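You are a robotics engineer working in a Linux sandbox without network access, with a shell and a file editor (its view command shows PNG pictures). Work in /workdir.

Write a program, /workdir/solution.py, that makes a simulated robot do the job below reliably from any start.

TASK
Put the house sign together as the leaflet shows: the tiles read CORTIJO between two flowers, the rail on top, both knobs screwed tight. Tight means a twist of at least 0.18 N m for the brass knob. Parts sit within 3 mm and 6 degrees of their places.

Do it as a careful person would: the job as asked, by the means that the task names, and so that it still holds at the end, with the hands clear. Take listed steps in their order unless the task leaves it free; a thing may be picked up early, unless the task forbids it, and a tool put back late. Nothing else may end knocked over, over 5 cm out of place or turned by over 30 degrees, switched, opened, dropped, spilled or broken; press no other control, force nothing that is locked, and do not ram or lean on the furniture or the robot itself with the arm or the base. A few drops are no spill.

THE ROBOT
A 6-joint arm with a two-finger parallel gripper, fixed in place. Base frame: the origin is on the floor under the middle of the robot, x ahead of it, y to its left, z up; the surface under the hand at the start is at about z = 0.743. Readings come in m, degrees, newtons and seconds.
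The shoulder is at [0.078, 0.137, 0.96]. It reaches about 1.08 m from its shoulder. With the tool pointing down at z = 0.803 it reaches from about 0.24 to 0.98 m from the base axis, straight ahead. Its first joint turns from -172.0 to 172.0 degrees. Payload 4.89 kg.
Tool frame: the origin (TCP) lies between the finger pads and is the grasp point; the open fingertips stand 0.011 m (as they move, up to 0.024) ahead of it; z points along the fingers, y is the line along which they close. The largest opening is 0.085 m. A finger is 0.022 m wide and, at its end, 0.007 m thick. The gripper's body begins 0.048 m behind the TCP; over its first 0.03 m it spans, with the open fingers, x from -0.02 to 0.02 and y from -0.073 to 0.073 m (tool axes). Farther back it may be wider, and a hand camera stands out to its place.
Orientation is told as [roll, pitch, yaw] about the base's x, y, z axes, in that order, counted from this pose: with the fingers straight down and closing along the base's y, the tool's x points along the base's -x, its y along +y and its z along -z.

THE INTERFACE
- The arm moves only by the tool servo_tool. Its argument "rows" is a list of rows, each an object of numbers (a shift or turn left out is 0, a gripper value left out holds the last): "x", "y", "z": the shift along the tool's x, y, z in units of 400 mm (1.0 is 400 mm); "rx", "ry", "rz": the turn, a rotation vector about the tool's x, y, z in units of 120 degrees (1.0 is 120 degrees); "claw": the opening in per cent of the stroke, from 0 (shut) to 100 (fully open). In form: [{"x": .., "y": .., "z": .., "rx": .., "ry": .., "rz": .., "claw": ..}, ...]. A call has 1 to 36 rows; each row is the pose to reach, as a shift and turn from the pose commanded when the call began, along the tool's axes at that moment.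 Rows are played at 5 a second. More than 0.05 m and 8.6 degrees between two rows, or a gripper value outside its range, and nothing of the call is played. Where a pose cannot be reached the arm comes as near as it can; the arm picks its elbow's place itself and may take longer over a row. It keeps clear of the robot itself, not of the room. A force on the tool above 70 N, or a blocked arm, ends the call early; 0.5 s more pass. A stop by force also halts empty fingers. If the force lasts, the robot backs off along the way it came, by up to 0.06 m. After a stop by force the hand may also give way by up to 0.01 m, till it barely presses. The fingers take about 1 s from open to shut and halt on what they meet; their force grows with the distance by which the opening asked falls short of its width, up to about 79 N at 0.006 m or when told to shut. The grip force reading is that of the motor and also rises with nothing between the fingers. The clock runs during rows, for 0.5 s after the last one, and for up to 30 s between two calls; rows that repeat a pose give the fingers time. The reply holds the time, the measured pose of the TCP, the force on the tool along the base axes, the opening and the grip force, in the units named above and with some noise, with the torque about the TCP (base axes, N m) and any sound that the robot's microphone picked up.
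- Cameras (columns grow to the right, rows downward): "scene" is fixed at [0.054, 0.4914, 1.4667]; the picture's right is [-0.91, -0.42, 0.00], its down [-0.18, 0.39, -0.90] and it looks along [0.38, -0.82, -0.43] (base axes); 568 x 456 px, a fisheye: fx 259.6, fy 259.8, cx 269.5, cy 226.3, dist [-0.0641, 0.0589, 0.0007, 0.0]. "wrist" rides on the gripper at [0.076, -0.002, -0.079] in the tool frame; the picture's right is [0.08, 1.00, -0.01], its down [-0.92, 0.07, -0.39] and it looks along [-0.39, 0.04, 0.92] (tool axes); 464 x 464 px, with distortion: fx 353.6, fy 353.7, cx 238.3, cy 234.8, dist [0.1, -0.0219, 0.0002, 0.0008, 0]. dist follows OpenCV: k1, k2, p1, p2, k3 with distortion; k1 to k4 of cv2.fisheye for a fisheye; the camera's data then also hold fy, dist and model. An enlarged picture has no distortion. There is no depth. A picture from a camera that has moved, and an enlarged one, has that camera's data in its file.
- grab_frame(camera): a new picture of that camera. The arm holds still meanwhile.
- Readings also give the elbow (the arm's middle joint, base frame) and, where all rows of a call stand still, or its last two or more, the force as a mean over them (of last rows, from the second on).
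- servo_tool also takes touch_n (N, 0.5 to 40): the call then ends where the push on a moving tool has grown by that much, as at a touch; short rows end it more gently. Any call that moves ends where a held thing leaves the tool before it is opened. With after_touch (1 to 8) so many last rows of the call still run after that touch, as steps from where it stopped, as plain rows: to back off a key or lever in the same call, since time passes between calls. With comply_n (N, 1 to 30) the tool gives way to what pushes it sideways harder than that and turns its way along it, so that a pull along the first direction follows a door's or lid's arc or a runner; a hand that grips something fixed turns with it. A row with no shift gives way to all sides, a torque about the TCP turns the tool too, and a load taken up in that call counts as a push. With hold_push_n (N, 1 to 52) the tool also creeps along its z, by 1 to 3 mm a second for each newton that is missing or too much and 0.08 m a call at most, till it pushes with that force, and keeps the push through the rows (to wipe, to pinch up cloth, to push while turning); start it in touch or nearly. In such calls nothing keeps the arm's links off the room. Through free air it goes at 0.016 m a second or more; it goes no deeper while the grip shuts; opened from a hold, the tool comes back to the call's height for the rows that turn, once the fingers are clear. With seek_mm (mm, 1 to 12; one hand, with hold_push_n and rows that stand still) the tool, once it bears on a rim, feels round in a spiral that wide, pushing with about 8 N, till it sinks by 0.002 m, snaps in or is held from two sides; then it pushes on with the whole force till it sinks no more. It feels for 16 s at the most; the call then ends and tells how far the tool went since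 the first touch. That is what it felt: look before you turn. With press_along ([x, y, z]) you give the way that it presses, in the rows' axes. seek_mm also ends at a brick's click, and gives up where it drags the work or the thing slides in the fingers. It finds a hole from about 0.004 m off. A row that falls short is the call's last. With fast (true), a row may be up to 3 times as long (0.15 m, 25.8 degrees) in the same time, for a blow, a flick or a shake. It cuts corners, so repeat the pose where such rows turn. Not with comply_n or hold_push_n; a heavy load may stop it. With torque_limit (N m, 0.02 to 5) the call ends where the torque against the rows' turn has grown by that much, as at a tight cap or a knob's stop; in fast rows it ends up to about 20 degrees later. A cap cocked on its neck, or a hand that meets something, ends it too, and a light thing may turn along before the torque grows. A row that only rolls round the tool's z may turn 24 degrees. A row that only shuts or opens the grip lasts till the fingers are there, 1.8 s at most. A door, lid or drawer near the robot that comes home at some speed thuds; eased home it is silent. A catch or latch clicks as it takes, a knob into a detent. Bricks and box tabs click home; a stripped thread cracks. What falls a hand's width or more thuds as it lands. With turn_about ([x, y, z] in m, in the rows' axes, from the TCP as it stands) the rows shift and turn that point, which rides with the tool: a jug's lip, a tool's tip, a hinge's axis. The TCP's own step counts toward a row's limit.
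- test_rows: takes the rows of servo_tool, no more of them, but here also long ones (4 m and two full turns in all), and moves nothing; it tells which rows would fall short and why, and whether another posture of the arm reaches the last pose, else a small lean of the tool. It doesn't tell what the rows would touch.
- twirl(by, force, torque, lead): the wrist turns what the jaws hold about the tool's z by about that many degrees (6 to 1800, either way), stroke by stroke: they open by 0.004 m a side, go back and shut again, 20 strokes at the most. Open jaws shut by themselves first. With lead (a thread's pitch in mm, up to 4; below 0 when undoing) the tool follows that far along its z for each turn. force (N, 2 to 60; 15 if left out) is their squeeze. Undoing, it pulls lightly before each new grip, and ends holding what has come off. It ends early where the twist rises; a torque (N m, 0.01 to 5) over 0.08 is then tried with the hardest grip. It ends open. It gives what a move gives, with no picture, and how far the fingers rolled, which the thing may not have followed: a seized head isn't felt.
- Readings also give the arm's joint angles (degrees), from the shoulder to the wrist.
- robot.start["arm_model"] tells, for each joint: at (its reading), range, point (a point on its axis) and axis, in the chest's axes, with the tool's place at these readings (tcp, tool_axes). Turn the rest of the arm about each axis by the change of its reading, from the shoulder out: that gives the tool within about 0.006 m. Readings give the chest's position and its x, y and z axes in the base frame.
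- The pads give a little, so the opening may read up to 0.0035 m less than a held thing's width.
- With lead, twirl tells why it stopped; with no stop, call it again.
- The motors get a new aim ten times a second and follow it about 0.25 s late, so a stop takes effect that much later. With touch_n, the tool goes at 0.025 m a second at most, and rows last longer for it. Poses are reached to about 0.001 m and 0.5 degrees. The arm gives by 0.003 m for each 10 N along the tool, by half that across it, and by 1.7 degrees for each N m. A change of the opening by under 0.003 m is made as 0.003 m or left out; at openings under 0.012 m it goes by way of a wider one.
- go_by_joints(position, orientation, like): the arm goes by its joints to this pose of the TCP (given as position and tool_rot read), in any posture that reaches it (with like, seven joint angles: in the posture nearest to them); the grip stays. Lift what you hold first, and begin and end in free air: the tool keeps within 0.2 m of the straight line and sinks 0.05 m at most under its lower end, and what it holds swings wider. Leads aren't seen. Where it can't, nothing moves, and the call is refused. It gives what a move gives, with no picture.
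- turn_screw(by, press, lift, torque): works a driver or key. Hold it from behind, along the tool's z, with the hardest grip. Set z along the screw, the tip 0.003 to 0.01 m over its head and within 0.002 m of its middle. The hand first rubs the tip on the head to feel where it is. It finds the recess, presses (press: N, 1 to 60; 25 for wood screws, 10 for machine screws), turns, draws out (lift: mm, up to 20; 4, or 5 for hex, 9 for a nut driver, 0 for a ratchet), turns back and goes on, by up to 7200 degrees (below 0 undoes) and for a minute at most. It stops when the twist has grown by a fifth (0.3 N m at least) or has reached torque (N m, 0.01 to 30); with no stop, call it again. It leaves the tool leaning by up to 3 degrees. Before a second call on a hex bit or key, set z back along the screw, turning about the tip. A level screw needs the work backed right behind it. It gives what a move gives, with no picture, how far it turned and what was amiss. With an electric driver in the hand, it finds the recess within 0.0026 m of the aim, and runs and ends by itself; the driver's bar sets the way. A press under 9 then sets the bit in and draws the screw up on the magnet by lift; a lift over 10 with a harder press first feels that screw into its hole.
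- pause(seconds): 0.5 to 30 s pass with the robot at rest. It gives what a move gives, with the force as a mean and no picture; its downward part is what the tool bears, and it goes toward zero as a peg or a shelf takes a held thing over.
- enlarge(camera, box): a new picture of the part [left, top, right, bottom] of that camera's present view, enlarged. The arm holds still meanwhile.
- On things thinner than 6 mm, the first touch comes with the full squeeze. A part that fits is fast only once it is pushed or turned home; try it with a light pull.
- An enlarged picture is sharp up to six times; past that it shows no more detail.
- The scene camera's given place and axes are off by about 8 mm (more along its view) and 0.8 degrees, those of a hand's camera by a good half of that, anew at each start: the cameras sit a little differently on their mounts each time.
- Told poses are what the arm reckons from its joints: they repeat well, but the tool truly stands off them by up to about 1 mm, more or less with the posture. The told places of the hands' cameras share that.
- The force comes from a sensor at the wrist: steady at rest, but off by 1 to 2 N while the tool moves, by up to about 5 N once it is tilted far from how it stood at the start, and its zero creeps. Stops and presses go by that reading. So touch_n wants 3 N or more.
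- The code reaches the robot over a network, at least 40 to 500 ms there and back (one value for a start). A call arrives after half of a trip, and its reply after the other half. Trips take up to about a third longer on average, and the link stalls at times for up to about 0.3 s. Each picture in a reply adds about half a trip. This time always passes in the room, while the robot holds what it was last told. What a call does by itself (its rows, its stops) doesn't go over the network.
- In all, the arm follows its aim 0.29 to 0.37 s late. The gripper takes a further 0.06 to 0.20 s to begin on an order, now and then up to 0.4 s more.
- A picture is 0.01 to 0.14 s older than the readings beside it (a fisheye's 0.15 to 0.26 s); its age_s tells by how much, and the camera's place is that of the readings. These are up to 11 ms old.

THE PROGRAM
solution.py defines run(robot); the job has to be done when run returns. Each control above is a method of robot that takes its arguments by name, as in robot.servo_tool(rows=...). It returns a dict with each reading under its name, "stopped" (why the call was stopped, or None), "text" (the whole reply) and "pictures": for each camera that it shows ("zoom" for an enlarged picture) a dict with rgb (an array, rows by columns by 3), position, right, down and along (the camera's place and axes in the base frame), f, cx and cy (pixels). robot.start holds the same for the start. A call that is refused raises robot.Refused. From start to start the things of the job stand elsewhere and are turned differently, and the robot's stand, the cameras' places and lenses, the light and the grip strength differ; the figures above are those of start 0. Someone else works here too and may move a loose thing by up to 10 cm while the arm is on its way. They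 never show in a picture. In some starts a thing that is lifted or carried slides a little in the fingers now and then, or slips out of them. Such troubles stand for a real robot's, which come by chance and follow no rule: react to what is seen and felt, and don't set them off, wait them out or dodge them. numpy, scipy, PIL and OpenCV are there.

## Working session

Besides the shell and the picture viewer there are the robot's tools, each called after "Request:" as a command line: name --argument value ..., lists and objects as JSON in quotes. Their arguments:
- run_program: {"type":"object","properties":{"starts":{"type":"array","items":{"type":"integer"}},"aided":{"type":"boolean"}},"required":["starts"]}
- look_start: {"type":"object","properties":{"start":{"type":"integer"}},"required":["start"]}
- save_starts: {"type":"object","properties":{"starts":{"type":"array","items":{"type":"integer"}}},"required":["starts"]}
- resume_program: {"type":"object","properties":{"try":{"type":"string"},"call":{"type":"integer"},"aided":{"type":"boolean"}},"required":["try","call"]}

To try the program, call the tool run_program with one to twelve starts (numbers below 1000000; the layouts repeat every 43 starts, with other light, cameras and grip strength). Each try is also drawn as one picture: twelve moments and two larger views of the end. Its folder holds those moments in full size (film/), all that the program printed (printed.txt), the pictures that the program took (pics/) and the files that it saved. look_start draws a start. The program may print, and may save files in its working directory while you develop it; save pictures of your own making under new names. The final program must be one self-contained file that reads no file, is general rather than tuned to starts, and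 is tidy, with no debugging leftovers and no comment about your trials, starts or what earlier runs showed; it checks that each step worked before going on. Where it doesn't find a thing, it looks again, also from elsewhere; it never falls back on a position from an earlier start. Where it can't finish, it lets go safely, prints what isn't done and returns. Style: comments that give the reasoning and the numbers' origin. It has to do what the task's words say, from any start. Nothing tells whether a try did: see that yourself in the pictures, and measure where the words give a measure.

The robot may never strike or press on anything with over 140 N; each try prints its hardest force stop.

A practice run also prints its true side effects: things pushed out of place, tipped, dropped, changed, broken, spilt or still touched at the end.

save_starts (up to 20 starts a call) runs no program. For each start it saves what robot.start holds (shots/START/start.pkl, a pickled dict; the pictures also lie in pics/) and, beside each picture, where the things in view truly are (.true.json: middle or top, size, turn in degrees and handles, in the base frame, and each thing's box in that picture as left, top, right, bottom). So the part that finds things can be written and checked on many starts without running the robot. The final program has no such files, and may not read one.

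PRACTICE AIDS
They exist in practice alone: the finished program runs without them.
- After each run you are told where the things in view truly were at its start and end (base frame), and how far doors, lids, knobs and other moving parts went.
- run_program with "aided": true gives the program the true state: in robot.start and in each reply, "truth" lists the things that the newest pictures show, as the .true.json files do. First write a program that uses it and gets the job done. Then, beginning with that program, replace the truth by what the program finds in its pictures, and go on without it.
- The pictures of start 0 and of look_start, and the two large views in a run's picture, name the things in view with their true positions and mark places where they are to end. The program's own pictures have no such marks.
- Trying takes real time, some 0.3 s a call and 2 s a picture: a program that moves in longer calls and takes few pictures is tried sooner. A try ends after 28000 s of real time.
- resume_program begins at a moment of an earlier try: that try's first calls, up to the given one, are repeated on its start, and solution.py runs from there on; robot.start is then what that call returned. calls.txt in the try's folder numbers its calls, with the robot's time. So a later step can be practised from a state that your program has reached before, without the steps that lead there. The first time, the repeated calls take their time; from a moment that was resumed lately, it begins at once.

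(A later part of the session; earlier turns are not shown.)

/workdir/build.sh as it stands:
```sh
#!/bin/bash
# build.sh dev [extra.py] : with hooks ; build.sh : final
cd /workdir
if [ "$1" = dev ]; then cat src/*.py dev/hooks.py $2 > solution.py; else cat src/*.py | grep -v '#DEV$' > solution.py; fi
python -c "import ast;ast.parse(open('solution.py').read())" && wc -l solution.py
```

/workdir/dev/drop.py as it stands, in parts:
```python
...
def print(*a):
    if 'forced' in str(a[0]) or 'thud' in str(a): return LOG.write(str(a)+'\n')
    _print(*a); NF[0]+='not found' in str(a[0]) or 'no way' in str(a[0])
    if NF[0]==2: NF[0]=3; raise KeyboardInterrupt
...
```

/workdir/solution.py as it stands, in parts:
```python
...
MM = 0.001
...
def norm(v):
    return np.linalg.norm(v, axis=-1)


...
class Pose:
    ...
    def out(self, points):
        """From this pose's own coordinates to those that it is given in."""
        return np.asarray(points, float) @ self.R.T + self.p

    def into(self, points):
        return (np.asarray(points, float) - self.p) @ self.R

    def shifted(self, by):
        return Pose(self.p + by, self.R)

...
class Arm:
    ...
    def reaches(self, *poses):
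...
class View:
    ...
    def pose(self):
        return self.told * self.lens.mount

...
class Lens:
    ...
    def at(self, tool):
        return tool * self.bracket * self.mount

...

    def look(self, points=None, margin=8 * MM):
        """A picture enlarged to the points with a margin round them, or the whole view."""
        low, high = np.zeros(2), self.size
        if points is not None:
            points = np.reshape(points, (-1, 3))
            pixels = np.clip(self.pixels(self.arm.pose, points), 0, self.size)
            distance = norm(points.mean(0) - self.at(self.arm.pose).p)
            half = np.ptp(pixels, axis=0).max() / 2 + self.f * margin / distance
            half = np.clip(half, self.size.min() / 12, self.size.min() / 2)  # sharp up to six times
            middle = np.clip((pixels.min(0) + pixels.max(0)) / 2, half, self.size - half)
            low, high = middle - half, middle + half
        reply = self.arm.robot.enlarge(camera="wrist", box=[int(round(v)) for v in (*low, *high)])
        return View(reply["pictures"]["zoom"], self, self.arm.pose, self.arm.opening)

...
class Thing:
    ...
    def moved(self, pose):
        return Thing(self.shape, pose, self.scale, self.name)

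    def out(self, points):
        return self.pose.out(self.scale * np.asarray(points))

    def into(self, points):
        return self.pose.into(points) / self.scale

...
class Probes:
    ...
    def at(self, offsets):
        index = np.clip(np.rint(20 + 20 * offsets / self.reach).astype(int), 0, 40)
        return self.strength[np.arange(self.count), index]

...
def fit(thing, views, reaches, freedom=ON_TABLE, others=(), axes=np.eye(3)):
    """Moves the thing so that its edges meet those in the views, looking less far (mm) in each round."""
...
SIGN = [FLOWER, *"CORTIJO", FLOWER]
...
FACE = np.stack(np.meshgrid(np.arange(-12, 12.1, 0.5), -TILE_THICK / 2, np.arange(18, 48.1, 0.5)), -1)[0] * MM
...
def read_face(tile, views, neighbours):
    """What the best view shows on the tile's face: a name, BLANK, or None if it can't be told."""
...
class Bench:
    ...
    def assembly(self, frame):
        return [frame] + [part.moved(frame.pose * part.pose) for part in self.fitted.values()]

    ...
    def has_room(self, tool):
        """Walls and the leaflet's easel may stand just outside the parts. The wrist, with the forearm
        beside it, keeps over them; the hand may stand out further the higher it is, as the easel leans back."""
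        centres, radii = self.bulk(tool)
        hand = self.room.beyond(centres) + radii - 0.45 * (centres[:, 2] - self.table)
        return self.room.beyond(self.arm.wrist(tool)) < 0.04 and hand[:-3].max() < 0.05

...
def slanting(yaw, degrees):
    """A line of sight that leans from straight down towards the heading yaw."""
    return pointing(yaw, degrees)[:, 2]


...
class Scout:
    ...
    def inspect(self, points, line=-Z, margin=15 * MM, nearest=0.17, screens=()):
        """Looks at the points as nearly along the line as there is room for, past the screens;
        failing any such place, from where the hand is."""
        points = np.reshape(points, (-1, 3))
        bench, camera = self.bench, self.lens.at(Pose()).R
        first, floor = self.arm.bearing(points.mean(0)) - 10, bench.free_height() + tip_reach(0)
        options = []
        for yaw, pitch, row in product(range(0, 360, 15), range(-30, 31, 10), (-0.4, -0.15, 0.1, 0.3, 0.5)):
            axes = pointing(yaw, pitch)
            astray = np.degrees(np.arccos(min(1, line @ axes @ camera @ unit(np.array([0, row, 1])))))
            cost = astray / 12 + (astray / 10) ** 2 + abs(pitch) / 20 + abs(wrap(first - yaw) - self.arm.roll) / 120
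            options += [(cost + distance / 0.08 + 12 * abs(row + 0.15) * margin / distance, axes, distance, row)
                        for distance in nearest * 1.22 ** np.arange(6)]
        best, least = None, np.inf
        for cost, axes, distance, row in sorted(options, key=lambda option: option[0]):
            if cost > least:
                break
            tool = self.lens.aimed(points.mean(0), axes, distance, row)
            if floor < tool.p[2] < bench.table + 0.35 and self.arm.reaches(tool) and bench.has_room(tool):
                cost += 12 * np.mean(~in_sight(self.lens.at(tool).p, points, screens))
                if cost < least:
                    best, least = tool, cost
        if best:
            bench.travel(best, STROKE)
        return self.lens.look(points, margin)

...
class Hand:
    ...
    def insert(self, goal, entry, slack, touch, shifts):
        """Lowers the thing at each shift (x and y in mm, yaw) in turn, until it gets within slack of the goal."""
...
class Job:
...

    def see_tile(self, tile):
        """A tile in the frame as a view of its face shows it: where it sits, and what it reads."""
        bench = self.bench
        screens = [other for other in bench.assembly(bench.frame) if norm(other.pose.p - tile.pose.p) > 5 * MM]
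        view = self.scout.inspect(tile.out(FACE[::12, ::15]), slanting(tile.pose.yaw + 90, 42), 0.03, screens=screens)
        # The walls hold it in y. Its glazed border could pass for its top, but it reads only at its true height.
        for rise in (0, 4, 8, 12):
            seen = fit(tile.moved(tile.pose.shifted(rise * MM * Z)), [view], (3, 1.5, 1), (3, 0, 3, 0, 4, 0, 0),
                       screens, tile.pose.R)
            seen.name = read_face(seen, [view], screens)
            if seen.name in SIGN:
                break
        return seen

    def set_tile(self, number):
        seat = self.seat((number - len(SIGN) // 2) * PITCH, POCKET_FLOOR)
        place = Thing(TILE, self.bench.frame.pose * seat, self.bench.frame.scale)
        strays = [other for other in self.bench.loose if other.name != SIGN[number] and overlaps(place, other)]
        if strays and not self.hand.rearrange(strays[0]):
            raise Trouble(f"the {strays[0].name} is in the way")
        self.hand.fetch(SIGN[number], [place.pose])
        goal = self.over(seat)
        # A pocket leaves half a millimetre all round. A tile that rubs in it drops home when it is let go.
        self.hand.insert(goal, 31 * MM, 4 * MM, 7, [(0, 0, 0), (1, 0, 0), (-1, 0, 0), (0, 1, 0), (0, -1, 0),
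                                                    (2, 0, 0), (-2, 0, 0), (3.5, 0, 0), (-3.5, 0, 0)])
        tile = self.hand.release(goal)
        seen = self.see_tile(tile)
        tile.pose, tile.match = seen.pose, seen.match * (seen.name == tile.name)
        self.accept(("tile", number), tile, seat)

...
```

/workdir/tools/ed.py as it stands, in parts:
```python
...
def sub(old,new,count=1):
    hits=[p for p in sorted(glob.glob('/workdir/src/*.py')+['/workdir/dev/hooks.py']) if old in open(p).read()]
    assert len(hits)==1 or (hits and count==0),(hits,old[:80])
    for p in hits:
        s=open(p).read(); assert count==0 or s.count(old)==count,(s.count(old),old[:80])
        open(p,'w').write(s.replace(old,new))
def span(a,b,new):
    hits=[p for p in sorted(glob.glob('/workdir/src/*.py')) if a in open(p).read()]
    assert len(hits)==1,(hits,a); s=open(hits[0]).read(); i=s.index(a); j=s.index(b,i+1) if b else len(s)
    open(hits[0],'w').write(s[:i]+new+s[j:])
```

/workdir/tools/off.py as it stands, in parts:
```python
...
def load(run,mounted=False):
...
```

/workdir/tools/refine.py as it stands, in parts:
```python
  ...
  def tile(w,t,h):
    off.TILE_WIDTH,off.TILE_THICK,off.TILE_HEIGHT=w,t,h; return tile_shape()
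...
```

```bash
cd /workdir && python - <<'E'
import glob,json,numpy as np
d={}
for f in glob.glob('runs/*/pics/000_wrist.json')+glob.glob('shots/*/pics/000_wrist.json'):
    j=json.load(open(f)); k=f.split('/')[1].split('start')[-1]; d[k]=(j['f'],j['cx'],j['cy'])
a=np.array(list(d.values())); print(len(a)); print(np.percentile(a,[0,2,10,25,50,75,90,98,100],axis=0))
print(sorted([(v[0],v[2],k) for k,v in d.items()])[-25:])
print(sorted([(v[0],v[2],k) for k,v in d.items()])[:15])
E
ls runs | sed 's/_start/ /' | awk '{print $1}' | uniq -c | tail -15; cat tools/ed.py; ls src; grep -n "aimed\|\.inspect(" solution.py
```

```text
169
[[324.6   218.1   218.1  ]
 [333.616 218.172 218.424]
 [341.98  223.34  223.32 ]
 [354.    226.6   228.   ]
 [374.8   231.4   233.1  ]
 [404.5   236.6   237.9  ]
 [420.68  240.56  242.92 ]
 [435.628 245.792 244.764]
 [440.1   245.9   245.9  ]]
[(415.7, 242.2, '11'), (416.3, 233.3, '773813'), (416.5, 234.1, '21'), (417.5, 228.0, '51613'), (417.9, 230.9, '4329'), (420.2, 227.9, '758642'), (420.4, 226.0, '6'), (420.6, 229.6, '4350'), (421.0, 244.4, '4455'), (421.8, 225.1, '46'), (423.0, 218.1, '362410'), (426.3, 240.7, '842889'), (426.6, 243.7, '25837'), (427.1, 244.3, '4498'), (427.8, 235.0, '344787'), (427.9, 237.6, '847379'), (428.0, 242.1, '131'), (428.3, 223.0, '24'), (431.8, 229.4, '21535'), (432.4, 233.8, '4349'), (433.9, 219.1, '37'), (436.6, 228.3, '35'), (436.9, 244.7, '4446'), (438.9, 243.6, '803769'), (440.1, 219.0, '466194')]
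[(324.6, 230.7, '210322'), (329.0, 236.5, '4458'), (329.8, 232.6, '64504'), (333.4, 240.6, '145'), (334.0, 228.9, '59'), (334.0, 235.5, '4417'), (334.9, 228.3, '4317'), (335.4, 231.6, '4412'), (336.5, 235.9, '20'), (336.8, 234.1, '4427'), (338.1, 232.0, '4556'), (338.2, 240.2, '86022'), (338.9, 237.9, '4599'), (339.2, 234.0, '86'), (339.5, 232.7, '4513')]
      1 041
      1 042
      1 043
     12 044
      1 045
      1 046
      1 047
      1 048
     12 049
     12 050
      1 051
      1 052
     12 053
     12 055
     11 059
import glob
def sub(old,new,count=1):
    hits=[p for p in sorted(glob.glob('/workdir/src/*.py')+['/workdir/dev/hooks.py']) if old in open(p).read()]
    assert len(hits)==1 or (hits and count==0),(hits,old[:80])
    for p in hits:
        s=open(p).read(); assert count==0 or s.count(old)==count,(s.count(old),old[:80])
        open(p,'w').write(s.replace(old,new))
def span(a,b,new):
    hits=[p for p in sorted(glob.glob('/workdir/src/*.py')) if a in open(p).read()]
    assert len(hits)==1,(hits,a); s=open(hits[0]).read(); i=s.index(a); j=s.index(b,i+1) if b else len(s)
    open(hits[0],'w').write(s[:i]+new+s[j:])
00_head.py
10_arm.py
20_view.py
30_fit.py
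35_calib.py
40_parts.py
50_find.py
55_read.py
60_bench.py
70_grasp.py
80_scout.py
85_hand.py
90_job.py
412:    def aimed(self, point, axes, distance, row=-0.15):
1426:            tool = self.lens.aimed(points.mean(0), axes, distance, row)
1507:        views += [self.inspect(centre, slanting(self.arm.bearing(centre) + yaw, 22), 0.2, 0.36)
1571:        views = [self.inspect(end, margin=40 * MM) for end in ends]
1597:                    sides = [self.inspect(frame.out(WALL_TOP * MM * Z), slanting(frame.pose.yaw + side, 28), 0.06)
1640:                close.append(self.inspect(tile.out(FACE[::12, ::15]), slanting(tile.pose.yaw + 90, 42), 0.1,
1684:        views = [self.inspect(point, line, 45 * MM, screens=bench.things()) for point, line in sights]
1958:        view = self.scout.inspect(tile.out(FACE[::12, ::15]), slanting(tile.pose.yaw + 90, 42), 0.03, screens=screens)
2008:        views = [self.scout.inspect(rail.out(end * STUD * MM * X), slanting(rail.pose.yaw + side, slant), 0.04)
2045:        views = [self.scout.inspect(centre, slanting(self.arm.bearing(centre) + yaw, 40), 0.035) for yaw in (-60, 60)]
2071:        view = self.scout.inspect(pivot, margin=0.1)
```

```bash
cd /workdir && python - <<'E'
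import sys; sys.path.insert(0,'tools')
from ed import sub,span
sub('''    def look(self, points=None, margin=8 * MM):
''','''    def covers(self, tool, points):
        """Whether the points would be in the picture, with 12 mm round them: most of a knob or a post."""
        pixels, border = self.pixels(tool, points), self.f * 12 * MM / self.at(tool).into(points)[:, 2:]
        return ((border < pixels) & (pixels < self.size - border)).all()

    def look(self, points=None, margin=8 * MM):
''')
sub('''range(-30, 31, 10), (-0.4, -0.15, 0.1, 0.3, 0.5)):''','''range(-30, 31, 10), (-0.4, -0.15, 0.1, 0.3, 0.4, 0.5)):''')
sub('''            if floor < tool.p[2] < bench.table + 0.35 and self.arm.reaches(tool) and bench.has_room(tool):
''','''            if (floor < tool.p[2] < bench.table + 0.35 and self.arm.reaches(tool) and self.lens.covers(tool, points)
                    and bench.has_room(tool)):
''')
span('''    def see_tile(self, tile):''','''    def set_tile(self''','''    def see_tile(self, tile):
        """A tile in the frame as a view of its face shows it: where it sits, and what it reads.
        If it doesn't read from straight in front, it is looked at from either side."""
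        bench = self.bench
        screens = [other for other in bench.assembly(bench.frame) if norm(other.pose.p - tile.pose.p) > 5 * MM]
        for yaw in tile.pose.yaw + np.array([90, 55, 125]):
            view = self.scout.inspect(tile.out(FACE[::12, ::15]), slanting(yaw, 42), 0.03, screens=screens)
            # The walls hold it in y. Its glazed border could pass for its top, but it reads only at its true height.
            for rise in (0, 4, 8, 12):
                seen = fit(tile.moved(tile.pose.shifted(rise * MM * Z)), [view], (3, 1.5, 1), (3, 0, 3, 0, 4, 0, 0),
                           screens, tile.pose.R)
                seen.name = read_face(seen, [view], screens)
                if seen.name in SIGN and seen.seen(0.1):
                    return seen
        return seen

''')
E
./build.sh && awk 'length>120' solution.py; python -m pyflakes solution.py; grep -n "^FACE" -B3 -A3 solution.py; grep -n "def seen" -A6 solution.py
```

```text
2179 solution.py
913-    "J": [(4.2, 1.7, 36.8, 1.7, 25, 0.3, 23), (1.6, 0, 21, -5, 21.3, -5.2, 24.2), (1.1, -2.5, 38.1, 5.6, 38.1)],
914-    FLOWER: [(19.6, 0, 37.3, 0, 37.3), (2.6, 0, 28, 0, 10), (4.5, -9, 21.5, -3, 16, 3, 16, 9, 21.5)],
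915-}
916:FACE = np.stack(np.meshgrid(np.arange(-12, 12.1, 0.5), -TILE_THICK / 2, np.arange(18, 48.1, 0.5)), -1)[0] * MM
917-
918-
919-def paint(brush_strokes):
494:    def seen(self, allowance=0.0):
495-        """Whether the last fit found it. Where it was expected, a little less evidence will do."""
496-        return self.match > self.shape.enough - allowance
497-
498-    def corners(self):
499-        return self.out(self.shape.corners)
500-
--
660:def seen_tcp(views):
661-    """Where the open fingers put the TCP, in the camera's axes. In the mean of many views they
662-    alone stay sharp. A finger is 22 mm wide and 6.5 mm thick, 1.5 mm of that being its pad."""
663-    mean = views[0].repainted(np.mean([view.rgb for view in views], axis=0))
664-    half, tip = mean.opening / 2 / MM, tip_reach(STROKE) / MM
665-    lines = [((-11, 0, -20), (-11, 0, 8)), ((11, 1.5, -20), (11, 1.5, 9)), ((11, 6.5, -20), (11, 6.5, 9)),
666-             ((-8, 0, tip), (8, 0, tip)), ((11, 1.5, tip), (11, 6.5, tip))]
python3.13: No module named pyflakes
```

Request:
run_program --starts '[4446,4455,4350,4498,4349,4329,4458,671324,978915,485079,823656,583457]'

```text
start 4446: the program ran to its end; ended at 1125 s after 519 calls; force stops 0; side effects: none; picture: runs/060_start4446/film.png
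truly, at the start (base frame, m): iron sign frame middle [0.911, -0.107, 0.786], turned 68.0 degrees; flower tile middle [0.494, -0.415, 0.777], turned -139.0 degrees; letter c tile middle [0.535, -0.404, 0.777], turned -138.0 degrees; letter o tile middle [0.678, 0.007, 0.777], turned 79.0 degrees; letter r tile middle [0.567, -0.377, 0.777], turned -139.0 degrees; letter t tile middle [0.67, -0.037, 0.777], turned 79.0 degrees; letter i tile middle [0.598, -0.35, 0.777], turned -139.0 degrees; letter j tile middle [0.627, -0.152, 0.777], turned 78.0 degrees; letter o tile middle [0.662, -0.08, 0.777], turned 79.0 degrees; flower tile middle [0.654, -0.123, 0.777], turned 78.0 degrees; top rail middle [0.823, 0.027, 0.748], turned -96.0 degrees; brass knob middle [0.758, -0.335, 0.758], turned -93.0 degrees; brass knob middle [0.79, -0.466, 0.754], turned -86.0 degrees; short tile holder middle [0.551, -0.391, 0.749], turned -139.0 degrees
truly, at the end (base frame, m): iron sign frame middle [0.904, -0.104, 0.786], turned 71.0 degrees; flower tile middle [0.947, 0.023, 0.783], turned 71.0 degrees; letter c tile middle [0.872, -0.199, 0.783], turned 71.0 degrees; letter o tile middle [0.937, -0.008, 0.783], turned 72.0 degrees; letter r tile middle [0.894, -0.135, 0.783], turned 72.0 degrees; letter t tile middle [0.904, -0.104, 0.783], turned 71.0 degrees; letter i tile middle [0.915, -0.072, 0.783], turned 72.0 degrees; letter j tile middle [0.925, -0.04, 0.783], turned 71.0 degrees; letter o tile middle [0.883, -0.168, 0.783], turned 71.0 degrees; flower tile middle [0.862, -0.231, 0.783], turned 71.0 degrees; top rail middle [0.904, -0.103, 0.813], turned -108.0 degrees; brass knob middle [0.853, -0.257, 0.836], turned -128.0 degrees; brass knob middle [0.956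, 0.049, 0.836], turned -102.0 degrees; long tile holder middle [0.663, -0.08, 0.749], turned -100.0 degrees; short tile holder middle [0.551, -0.39, 0.749], turned -139.0 degrees
The knobs are tightened to 0.26 and 0.30 N m.
The sign is put together.

start 4455: the program ran to its end; ended at 1125 s after 502 calls; force stops 0; side effects: none; picture: runs/060_start4455/film.png
truly, at the start (base frame, m): iron sign frame middle [0.442, 0.738, 0.785], turned -51.0 degrees; flower tile middle [0.369, 0.543, 0.777], turned 152.0 degrees; letter c tile middle [0.137, 0.609, 0.776], turned 152.0 degrees; letter o tile middle [0.097, 0.63, 0.776], turned 152.0 degrees; letter r tile middle [0.452, 0.5, 0.777], turned -27.0 degrees; letter t tile middle [0.058, 0.651, 0.776], turned 152.0 degrees; letter i tile middle [0.176, 0.587, 0.776], turned 151.0 degrees; letter j tile middle [0.491, 0.48, 0.777], turned -27.0 degrees; letter o tile middle [0.215, 0.566, 0.776], turned 152.0 degrees; flower tile middle [0.409, 0.5, 0.777], turned 154.0 degrees; top rail middle [0.144, 0.921, 0.746], turned -63.0 degrees; brass knob middle [0.502, 0.543, 0.757], turned -84.0 degrees; brass knob middle [0.604, 0.44, 0.757], turned -30.0 degrees; short tile holder middle [0.433, 0.51, 0.749], turned -27.0 degrees; long tile holder middle [0.137, 0.609, 0.748], turned -28.0 degrees
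truly, at the end (base frame, m): iron sign frame middle [0.436, 0.733, 0.785], turned -49.0 degrees; flower tile middle [0.347, 0.836, 0.782], turned -49.0 degrees; letter c tile middle [0.369, 0.811, 0.782], turned -49.0 degrees; letter o tile middle [0.503, 0.657, 0.782], turned -49.0 degrees; letter r tile middle [0.414, 0.759, 0.783], turned -49.0 degrees; letter t tile middle [0.436, 0.734, 0.782], turned -49.0 degrees; letter i tile middle [0.459, 0.708, 0.782], turned -49.0 degrees; letter j tile middle [0.481, 0.682, 0.782], turned -49.0 degrees; letter o tile middle [0.392, 0.784, 0.782], turned -49.0 degrees; flower tile middle [0.526, 0.631, 0.782], turned -49.0 degrees; top rail middle [0.437, 0.733, 0.812], turned -49.0 degrees; brass knob middle [0.329, 0.857, 0.835], turned 112.0 degrees; brass knob middle [0.544, 0.61, 0.835], turned 116.0 degrees; short tile holder middle [0.433, 0.51, 0.749], turned -27.0 degrees; long tile holder middle [0.137, 0.609, 0.748], turned -28.0 degrees
The knobs are tightened to 0.30 and 0.33 N m.
The sign is put together.

start 4350: the program ran to its end; ended at 1537 s after 605 calls; force stops 0; side effects: none; picture: runs/060_start4350/film.png
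truly, at the start (base frame, m): iron sign frame middle [0.915, -0.008, 0.788], turned -92.0 degrees; flower tile middle [0.682, 0.157, 0.779], turned -93.0 degrees; letter c tile middle [0.587, -0.09, 0.778], turned -123.0 degrees; letter o tile middle [0.636, -0.015, 0.778], turned -123.0 degrees; letter r tile middle [0.688, 0.304, 0.779], turned -92.0 degrees; letter t tile middle [0.68, 0.111, 0.779], turned 88.0 degrees; letter i tile middle [0.612, -0.052, 0.778], turned 54.0 degrees; letter j tile middle [0.562, -0.128, 0.778], turned 57.0 degrees; letter o tile middle [0.684, 0.202, 0.779], turned 88.0 degrees; flower tile middle [0.686, 0.248, 0.779], turned -92.0 degrees; top rail middle [0.821, 0.396, 0.748], turned -76.0 degrees; brass knob middle [0.682, -0.102, 0.754], turned -71.0 degrees; short tile holder middle [0.599, -0.071, 0.749], turned -123.0 degrees
truly, at the end (base frame, m): iron sign frame middle [0.914, -0.009, 0.788], turned -92.0 degrees; flower tile middle [0.918, 0.13, 0.785], turned -92.0 degrees; letter c tile middle [0.917, 0.095, 0.785], turned -92.0 degrees; letter o tile middle [0.911, -0.112, 0.785], turned -92.0 degrees; letter r tile middle [0.914, 0.026, 0.785], turned -92.0 degrees; letter t tile middle [0.913, -0.009, 0.785], turned -92.0 degrees; letter i tile middle [0.913, -0.044, 0.785], turned -92.0 degrees; letter j tile middle [0.911, -0.078, 0.785], turned -92.0 degrees; letter o tile middle [0.916, 0.061, 0.785], turned -92.0 degrees; flower tile middle [0.909, -0.147, 0.785], turned -92.0 degrees; top rail middle [0.913, -0.009, 0.815], turned -92.0 degrees; brass knob middle [0.908, -0.175, 0.839], turned -160.0 degrees; brass knob middle [0.919, 0.158, 0.839], turned 28.0 degrees; short tile holder middle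 [0.599, -0.071, 0.749], turned -124.0 degrees; long tile holder middle [0.684, 0.202, 0.75], turned -92.0 degrees
Trouble with the rail: the fingers shut to 0.0 mm at the rail.
Trouble with starting the right knob: the knob's thread hasn't taken.
The knobs are tightened to 0.35 and 0.34 N m.
The sign is put together.

start 4498: the program ran to its end; ended at 1098 s after 504 calls; force stops 0; side effects: none; picture: runs/060_start4498/film.png
truly, at the start (base frame, m): iron sign frame middle [0.442, 0.738, 0.785], turned -51.0 degrees; flower tile middle [0.369, 0.543, 0.777], turned 152.0 degrees; letter c tile middle [0.137, 0.609, 0.776], turned 152.0 degrees; letter o tile middle [0.097, 0.63, 0.776], turned 152.0 degrees; letter r tile middle [0.452, 0.5, 0.777], turned -27.0 degrees; letter t tile middle [0.058, 0.651, 0.776], turned 152.0 degrees; letter i tile middle [0.176, 0.587, 0.776], turned 151.0 degrees; letter j tile middle [0.491, 0.48, 0.777], turned -27.0 degrees; letter o tile middle [0.215, 0.566, 0.776], turned 152.0 degrees; flower tile middle [0.409, 0.5, 0.777], turned 154.0 degrees; top rail middle [0.144, 0.921, 0.746], turned -63.0 degrees; brass knob middle [0.502, 0.543, 0.757], turned -84.0 degrees; brass knob middle [0.604, 0.44, 0.757], turned -30.0 degrees; long tile holder middle [0.137, 0.609, 0.748], turned -28.0 degrees
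truly, at the end (base frame, m): iron sign frame middle [0.436, 0.734, 0.785], turned -49.0 degrees; flower tile middle [0.346, 0.836, 0.783], turned -49.0 degrees; letter c tile middle [0.368, 0.811, 0.782], turned -49.0 degrees; letter o tile middle [0.503, 0.657, 0.783], turned -49.0 degrees; letter r tile middle [0.413, 0.759, 0.782], turned -49.0 degrees; letter t tile middle [0.435, 0.734, 0.782], turned -49.0 degrees; letter i tile middle [0.458, 0.708, 0.782], turned -49.0 degrees; letter j tile middle [0.481, 0.682, 0.782], turned -49.0 degrees; letter o tile middle [0.391, 0.785, 0.782], turned -49.0 degrees; flower tile middle [0.525, 0.631, 0.782], turned -49.0 degrees; top rail middle [0.435, 0.735, 0.812], turned -49.0 degrees; brass knob middle [0.328, 0.857, 0.835], turned 132.0 degrees; brass knob middle [0.543, 0.611, 0.835], turned 119.0 degrees; short tile holder middle [0.434, 0.511, 0.749], turned -27.0 degrees; long tile holder middle [0.137, 0.609, 0.748], turned -29.0 degrees
The knobs are tightened to 0.30 and 0.30 N m.
The sign is put together.

start 4349: the program ran to its end; ended at 1167 s after 497 calls; force stops 0; side effects: none; picture: runs/060_start4349/film.png
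truly, at the start (base frame, m): iron sign frame middle [0.475, 0.682, 0.782], turned 128.0 degrees; flower tile middle [0.583, 0.296, 0.772], turned 122.0 degrees; letter c tile middle [0.204, 0.67, 0.772], turned 135.0 degrees; letter o tile middle [0.305, 0.559, 0.772], turned -48.0 degrees; letter r tile middle [0.335, 0.525, 0.772], turned 135.0 degrees; letter t tile middle [0.215, 0.625, 0.772], turned -48.0 degrees; letter i tile middle [0.626, 0.259, 0.772], turned 116.0 degrees; letter j tile middle [0.548, 0.371, 0.772], turned 117.0 degrees; letter o tile middle [0.587, 0.337, 0.772], turned 117.0 degrees; flower tile middle [0.274, 0.593, 0.772], turned -48.0 degrees; top rail middle [0.322, 0.67, 0.742], turned -32.0 degrees; brass knob middle [0.749, 0.402, 0.752], turned -37.0 degrees; brass knob middle [0.776, 0.346, 0.752], turned -22.0 degrees; long tile holder middle [0.274, 0.593, 0.743], turned -48.0 degrees
truly, at the end (base frame, m): iron sign frame middle [0.473, 0.682, 0.782], turned 127.0 degrees; flower tile middle [0.558, 0.571, 0.779], turned 128.0 degrees; letter c tile middle [0.537, 0.599, 0.779], turned 128.0 degrees; letter o tile middle [0.515, 0.627, 0.779], turned 127.0 degrees; letter r tile middle [0.494, 0.654, 0.779], turned 128.0 degrees; letter t tile middle [0.473, 0.682, 0.779], turned 128.0 degrees; letter i tile middle [0.452, 0.709, 0.779], turned 128.0 degrees; letter j tile middle [0.43, 0.737, 0.779], turned 128.0 degrees; letter o tile middle [0.409, 0.765, 0.779], turned 128.0 degrees; flower tile middle [0.388, 0.792, 0.779], turned 128.0 degrees; top rail middle [0.473, 0.681, 0.809], turned -52.0 degrees; brass knob middle [0.575, 0.549, 0.833], turned -118.0 degrees; brass knob middle [0.37, 0.815, 0.833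], turned -50.0 degrees; long tile holder middle [0.274, 0.593, 0.743], turned -48.0 degrees; short tile holder middle [0.597, 0.317, 0.743], turned -64.0 degrees
The knobs are tightened to 0.30 and 0.30 N m.
The sign is put together.

start 4329: the program ran to its end; ended at 1284 s after 528 calls; force stops 0; side effects: none; picture: runs/060_start4329/film.png
truly, at the start (base frame, m): iron sign frame middle [0.909, 0.01, 0.772], turned -90.0 degrees; flower tile middle [0.715, 0.202, 0.764], turned -111.0 degrees; letter c tile middle [0.714, -0.249, 0.764], turned 69.0 degrees; letter o tile middle [0.699, -0.29, 0.764], turned 69.0 degrees; letter r tile middle [0.669, 0.089, 0.764], turned 69.0 degrees; letter t tile middle [0.729, -0.208, 0.764], turned 69.0 degrees; letter i tile middle [0.684, 0.127, 0.764], turned 69.0 degrees; letter j tile middle [0.744, -0.167, 0.764], turned 70.0 degrees; letter o tile middle [0.7, 0.165, 0.764], turned 68.0 degrees; flower tile middle [0.71, 0.245, 0.764], turned -109.0 degrees; top rail middle [0.802, 0.159, 0.737], turned -100.0 degrees; long tile holder middle [0.7, 0.165, 0.738], turned -112.0 degrees
truly, at the end (base frame, m): iron sign frame middle [0.909, 0.01, 0.772], turned -90.0 degrees; flower tile middle [0.909, 0.135, 0.77], turned -90.0 degrees; letter c tile middle [0.909, 0.103, 0.77], turned -90.0 degrees; letter o tile middle [0.909, -0.083, 0.77], turned -90.0 degrees; letter r tile middle [0.909, 0.042, 0.77], turned -90.0 degrees; letter t tile middle [0.909, 0.01, 0.77], turned -90.0 degrees; letter i tile middle [0.909, -0.02, 0.77], turned -90.0 degrees; letter j tile middle [0.909, -0.052, 0.77], turned -90.0 degrees; letter o tile middle [0.909, 0.073, 0.77], turned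 -90.0 degrees; flower tile middle [0.909, -0.114, 0.77], turned -90.0 degrees; top rail middle [0.909, 0.011, 0.796], turned -90.0 degrees; brass knob middle [0.908, 0.16, 0.818], turned -50.0 degrees; brass knob middle [0.909, -0.139, 0.818], turned -145.0 degrees; long tile holder middle [0.7, 0.165, 0.738], turned -113.0 degrees; short tile holder middle [0.722, -0.229, 0.738], turned -110.0 degrees
truly, parts that move: kitchen light switch turns from -10 (shut) to 10 (open) degrees: 10 at the start, 10 to 10 on the way, 10 at the end
The knobs are tightened to 0.35 and 0.32 N m.
The sign is put together.

start 4458: the program ran to its end; ended at 1184 s after 524 calls; force stops 0; side effects: none; picture: runs/060_start4458/film.png
truly, at the start (base frame, m): iron sign frame middle [0.909, 0.01, 0.772], turned -90.0 degrees; flower tile middle [0.715, 0.202, 0.764], turned -111.0 degrees; letter c tile middle [0.714, -0.249, 0.764], turned 69.0 degrees; letter o tile middle [0.699, -0.29, 0.764], turned 69.0 degrees; letter r tile middle [0.669, 0.089, 0.764], turned 69.0 degrees; letter t tile middle [0.729, -0.208, 0.764], turned 69.0 degrees; letter i tile middle [0.684, 0.127, 0.764], turned 69.0 degrees; letter j tile middle [0.744, -0.167, 0.764], turned 70.0 degrees; letter o tile middle [0.7, 0.165, 0.764], turned 68.0 degrees; flower tile middle [0.71, 0.245, 0.764], turned -109.0 degrees; top rail middle [0.802, 0.159, 0.737], turned -100.0 degrees; brass knob middle [0.891, -0.275, 0.746], turned -40.0 degrees; short tile holder middle [0.722, -0.229, 0.738], turned -110.0 degrees
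truly, at the end (base frame, m): iron sign frame middle [0.91, 0.01, 0.772], turned -90.0 degrees; flower tile middle [0.91, 0.135, 0.77], turned -90.0 degrees; letter c tile middle [0.909, 0.104, 0.77], turned -90.0 degrees; letter o tile middle [0.91, -0.083, 0.77], turned -90.0 degrees; letter r tile middle [0.91, 0.042, 0.77], turned -89.0 degrees; letter t tile middle [0.91, 0.011, 0.77], turned -90.0 degrees; letter i tile middle [0.91, -0.02, 0.77], turned -90.0 degrees; letter j tile middle [0.911, -0.051, 0.77], turned -90.0 degrees; letter o tile middle [0.91, 0.073, 0.77], turned -90.0 degrees; flower tile middle [0.91, -0.114, 0.77], turned -90.0 degrees; top rail middle [0.91, 0.01, 0.796], turned -90.0 degrees; brass knob middle [0.909, 0.16, 0.818], turned -6.0 degrees; brass knob middle [0.911, -0.139, 0.818], turned -142.0 degrees; long tile holder middle [0.7, 0.165, 0.738], turned -112.0 degrees; short tile holder middle [0.722, -0.229, 0.738], turned -110.0 degrees
The knobs are tightened to 0.22 and 0.27 N m.
The sign is put together.

start 671324: the program ran to its end; ended at 1103 s after 518 calls; force stops 0; side effects: none; picture: runs/060_start671324/film.png
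truly, at the start (base frame, m): iron sign frame middle [0.571, 0.272, 0.784], turned -11.0 degrees; flower tile middle [0.625, 0.082, 0.776], turned 120.0 degrees; letter c tile middle [0.583, 0.155, 0.776], turned 123.0 degrees; letter o tile middle [0.647, 0.045, 0.776], turned -61.0 degrees; letter r tile middle [0.709, 0.408, 0.775], turned 112.0 degrees; letter t tile middle [0.647, 0.563, 0.775], turned 112.0 degrees; letter i tile middle [0.648, 0.504, 0.775], turned -73.0 degrees; letter j tile middle [0.678, 0.485, 0.775], turned -68.0 degrees; letter o tile middle [0.604, 0.119, 0.776], turned -61.0 degrees; flower tile middle [0.694, 0.447, 0.775], turned 112.0 degrees; top rail middle [0.797, 0.512, 0.747], turned -82.0 degrees; brass knob middle [0.782, 0.017, 0.757], turned -134.0 degrees; brass knob middle [0.822, -0.061, 0.753], turned -176.0 degrees; long tile holder middle [0.678, 0.485, 0.749], turned -68.0 degrees
truly, at the end (base frame, m): iron sign frame middle [0.57, 0.274, 0.784], turned -11.0 degrees; flower tile middle [0.446, 0.298, 0.781], turned -11.0 degrees; letter c tile middle [0.477, 0.292, 0.781], turned -11.0 degrees; letter o tile middle [0.664, 0.255, 0.781], turned -11.0 degrees; letter r tile middle [0.539, 0.28, 0.781], turned -11.0 degrees; letter t tile middle [0.57, 0.274, 0.781], turned -11.0 degrees; letter i tile middle [0.602, 0.267, 0.781], turned -11.0 degrees; letter j tile middle [0.632, 0.261, 0.781], turned -11.0 degrees; letter o tile middle [0.508, 0.286, 0.781], turned -11.0 degrees; flower tile middle [0.695, 0.249, 0.781], turned -11.0 degrees; top rail middle [0.57, 0.274, 0.809], turned 169.0 degrees; brass knob middle [0.421, 0.304, 0.83], turned 125.0 degrees; brass knob middle [0.72, 0.244, 0.83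], turned -87.0 degrees; short tile holder middle [0.615, 0.1, 0.75], turned -60.0 degrees; long tile holder middle [0.678, 0.485, 0.749], turned -68.0 degrees
The knobs are tightened to 0.32 and 0.30 N m.
The sign is put together.

start 978915: the program ran to its end; ended at 1072 s after 496 calls; force stops 0; side effects: none; picture: runs/060_start978915/film.png
truly, at the start (base frame, m): iron sign frame middle [0.83, 0.306, 0.775], turned -89.0 degrees; flower tile middle [0.681, 0.149, 0.767], turned -53.0 degrees; letter c tile middle [0.573, 0.491, 0.766], turned -40.0 degrees; letter o tile middle [0.541, 0.52, 0.766], turned -42.0 degrees; letter r tile middle [0.67, 0.403, 0.766], turned 137.0 degrees; letter t tile middle [0.631, 0.214, 0.767], turned 128.0 degrees; letter i tile middle [0.605, 0.461, 0.766], turned -43.0 degrees; letter j tile middle [0.656, 0.181, 0.767], turned 127.0 degrees; letter o tile middle [0.638, 0.432, 0.766], turned 138.0 degrees; flower tile middle [0.588, 0.236, 0.767], turned 124.0 degrees; top rail middle [0.78, 0.708, 0.737], turned -76.0 degrees; brass knob middle [0.65, 0.07, 0.747], turned -43.0 degrees; kitchen light switch middle [0.557, -0.282, 1.171], turned to 10.0 degrees (shut -10.0, open 10.0); pantry light switch middle [0.427, -0.296, 1.171], turned to 10.0 degrees (shut -10.0, open 10.0); short tile holder middle [0.644, 0.198, 0.739], turned -53.0 degrees
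truly, at the end (base frame, m): iron sign frame middle [0.827, 0.304, 0.775], turned -90.0 degrees; flower tile middle [0.826, 0.171, 0.772], turned -90.0 degrees; letter c tile middle [0.827, 0.404, 0.772], turned -90.0 degrees; letter o tile middle [0.826, 0.204, 0.772], turned -90.0 degrees; letter r tile middle [0.827, 0.337, 0.772], turned -90.0 degrees; letter t tile middle [0.827, 0.304, 0.772], turned -90.0 degrees; letter i tile middle [0.826, 0.27, 0.772], turned -90.0 degrees; letter j tile middle [0.826, 0.237, 0.772], turned -90.0 degrees; letter o tile middle [0.827, 0.37, 0.772], turned -90.0 degrees; flower tile middle [0.827, 0.437, 0.772], turned -90.0 degrees; top rail middle [0.826, 0.304, 0.801], turned -90.0 degrees; brass knob middle [0.827, 0.464, 0.824], turned 159.0 degrees; brass knob middle [0.826, 0.145, 0.824], turned -137.0 degrees; short tile holder middle [0.644, 0.198, 0.739], turned -53.0 degrees; long tile holder middle [0.604, 0.46, 0.739], turned -43.0 degrees
truly, parts that move: kitchen light switch turns from -10 (shut) to 10 (open) degrees: 10 at the start, 10 to 10 on the way, 10 at the end; pantry light switch turns from -10 (shut) to 10 (open) degrees: 10 at the start, 10 to 10 on the way, 10 at the end
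The knobs are tightened to 0.47 and 0.32 N m.
The sign is put together.

start 485079: the program ran to its end; ended at 1081 s after 509 calls; force stops 0; side effects: none; picture: runs/060_start485079/film.png
truly, at the start (base frame, m): iron sign frame middle [0.882, 0.168, 0.788], turned -88.0 degrees; flower tile middle [0.548, 0.227, 0.778], turned 106.0 degrees; letter c tile middle [0.62, 0.38, 0.778], turned 57.0 degrees; letter o tile middle [0.571, 0.147, 0.778], turned 105.0 degrees; letter r tile middle [0.698, 0.497, 0.778], turned 57.0 degrees; letter t tile middle [0.646, 0.419, 0.778], turned 57.0 degrees; letter i tile middle [0.724, 0.537, 0.778], turned -126.0 degrees; letter j tile middle [0.56, 0.187, 0.778], turned -75.0 degrees; letter o tile middle [0.537, 0.268, 0.778], turned 105.0 degrees; flower tile middle [0.672, 0.458, 0.778], turned 57.0 degrees; top rail middle [0.873, 0.625, 0.747], turned -121.0 degrees; brass knob middle [0.817, 0.014, 0.758], turned -92.0 degrees; brass knob middle [0.754, 0.108, 0.753], turned -29.0 degrees; short tile holder middle [0.554, 0.207, 0.748], turned -74.0 degrees
truly, at the end (base frame, m): iron sign frame middle [0.883, 0.168, 0.788], turned -89.0 degrees; flower tile middle [0.887, 0.025, 0.785], turned -89.0 degrees; letter c tile middle [0.88, 0.276, 0.785], turned -89.0 degrees; letter o tile middle [0.882, 0.239, 0.785], turned -89.0 degrees; letter r tile middle [0.882, 0.204, 0.785], turned -89.0 degrees; letter t tile middle [0.883, 0.169, 0.785], turned -89.0 degrees; letter i tile middle [0.884, 0.132, 0.785], turned -89.0 degrees; letter j tile middle [0.885, 0.097, 0.785], turned -89.0 degrees; letter o tile middle [0.886, 0.061, 0.785], turned -89.0 degrees; flower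 tile middle [0.88, 0.311, 0.785], turned -89.0 degrees; top rail middle [0.884, 0.168, 0.816], turned -89.0 degrees; brass knob middle [0.879, 0.34, 0.84], turned -121.0 degrees; brass knob middle [0.887, -0.004, 0.84], turned 55.0 degrees; short tile holder middle [0.555, 0.208, 0.748], turned -74.0 degrees
truly, parts that move: pantry light switch turns from -10 (shut) to 10 (open) degrees: 10 at the start, 10 to 10 on the way, 10 at the end
The knobs are tightened to 0.34 and 0.32 N m.
The sign is put together.

start 823656: the program ran to its end; ended at 1331 s after 538 calls; force stops 0; side effects: none; picture: runs/060_start823656/film.png
truly, at the start (base frame, m): iron sign frame middle [0.807, 0.373, 0.783], turned 89.0 degrees; flower tile middle [0.534, 0.597, 0.774], turned -79.0 degrees; letter c tile middle [0.608, 0.174, 0.774], turned 89.0 degrees; letter o tile middle [0.52, 0.519, 0.774], turned 97.0 degrees; letter r tile middle [0.611, 0.257, 0.774], turned 88.0 degrees; letter t tile middle [0.501, 0.665, 0.774], turned 97.0 degrees; letter i tile middle [0.613, 0.299, 0.774], turned -92.0 degrees; letter j tile middle [0.629, 0.203, 0.774], turned -87.0 degrees; letter o tile middle [0.515, 0.563, 0.774], turned -86.0 degrees; flower tile middle [0.526, 0.474, 0.774], turned 97.0 degrees; top rail middle [0.675, 0.702, 0.744], turned -85.0 degrees; brass knob middle [0.89, 0.114, 0.754], turned -66.0 degrees; brass knob middle [0.805, 0.078, 0.754], turned -88.0 degrees; short tile holder middle [0.61, 0.237, 0.745], turned -92.0 degrees; long tile holder middle [0.515, 0.563, 0.746], turned -83.0 degrees
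truly, at the end (base frame, m): iron sign frame middle [0.799, 0.372, 0.783], turned 97.0 degrees; flower tile middle [0.782, 0.508, 0.78], turned 97.0 degrees; letter c tile middle [0.813, 0.27, 0.78], turned 97.0 degrees; letter o tile middle [0.809, 0.304, 0.78], turned 98.0 degrees; letter r tile middle [0.804, 0.339, 0.78], turned 97.0 degrees; letter t tile middle [0.8, 0.372, 0.78], turned 97.0 degrees; letter i tile middle [0.795, 0.407, 0.78], turned 97.0 degrees; letter j tile middle [0.791, 0.44, 0.78], turned 97.0 degrees; letter o tile middle [0.787, 0.474, 0.78], turned 97.0 degrees; flower tile middle [0.817, 0.236, 0.78], turned 97.0 degrees; top rail middle [0.8, 0.373, 0.81], turned -83.0 degrees; brass knob middle [0.821, 0.209, 0.834], turned -159.0 degrees; brass knob middle [0.778, 0.535, 0.834], turned -163.0 degrees; short tile holder middle [0.61, 0.237, 0.745], turned -92.0 degrees; long tile holder middle [0.515, 0.563, 0.746], turned -83.0 degrees
The knobs are tightened to 0.28 and 0.33 N m.
The sign is put together.

start 583457: the program ran to its end; ended at 1614 s after 623 calls; force stops 0; side effects: none; picture: runs/060_start583457/film.png
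truly, at the start (base frame, m): iron sign frame middle [0.869, 0.214, 0.779], turned -105.0 degrees; flower tile middle [0.574, 0.144, 0.771], turned 57.0 degrees; letter c tile middle [0.522, 0.139, 0.771], turned 52.0 degrees; letter o tile middle [0.707, 0.519, 0.771], turned -147.0 degrees; letter r tile middle [0.776, 0.564, 0.771], turned -144.0 degrees; letter t tile middle [0.608, 0.23, 0.771], turned -126.0 degrees; letter i tile middle [0.584, 0.194, 0.771], turned -123.0 degrees; letter j tile middle [0.811, 0.587, 0.771], turned 35.0 degrees; letter o tile middle [0.742, 0.542, 0.771], turned 33.0 degrees; flower tile middle [0.672, 0.497, 0.771], turned 30.0 degrees; top rail middle [0.887, 0.59, 0.743], turned -100.0 degrees; brass knob middle [0.729, 0.107, 0.753], turned -118.0 degrees; brass knob middle [0.808, -0.11, 0.749], turned -81.0 degrees; short tile holder middle [0.572, 0.176, 0.745], turned -123.0 degrees
truly, at the end (base frame, m): iron sign frame middle [0.853, 0.217, 0.779], turned -101.0 degrees; flower tile middle [0.829, 0.094, 0.777], turned -101.0 degrees; letter c tile middle [0.871, 0.31, 0.777], turned -101.0 degrees; letter o tile middle [0.865, 0.278, 0.777], turned -101.0 degrees; letter r tile middle [0.859, 0.248, 0.777], turned -101.0 degrees; letter t tile middle [0.853, 0.217, 0.777], turned -101.0 degrees; letter i tile middle [0.847, 0.186, 0.777], turned -101.0 degrees; letter j tile middle [0.841, 0.155, 0.777], turned -101.0 degrees; letter o tile middle [0.835, 0.124, 0.777], turned -101.0 degrees; flower tile middle [0.877, 0.341, 0.777], turned -101.0 degrees; top rail middle [0.853, 0.218, 0.804], turned -101.0 degrees; brass knob middle [0.882, 0.365, 0.825], turned -89.0 degrees; brass knob middle [0.824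, 0.069, 0.825], turned -92.0 degrees; short tile holder middle [0.572, 0.176, 0.745], turned -123.0 degrees
truly, parts that move: kitchen light switch turns from -10 (shut) to 10 (open) degrees: 10 at the start, 10 to 10 on the way, 10 at the end
Trouble with the rail: the fingers shut to 0.0 mm at the rail.
Trouble with starting the right knob: a move ended early: stopped in row 4: the held thing left the tool; the commanded pose is now the measured one.
The knobs are tightened to 0.38 and 0.32 N m.
The sign is put together.
```

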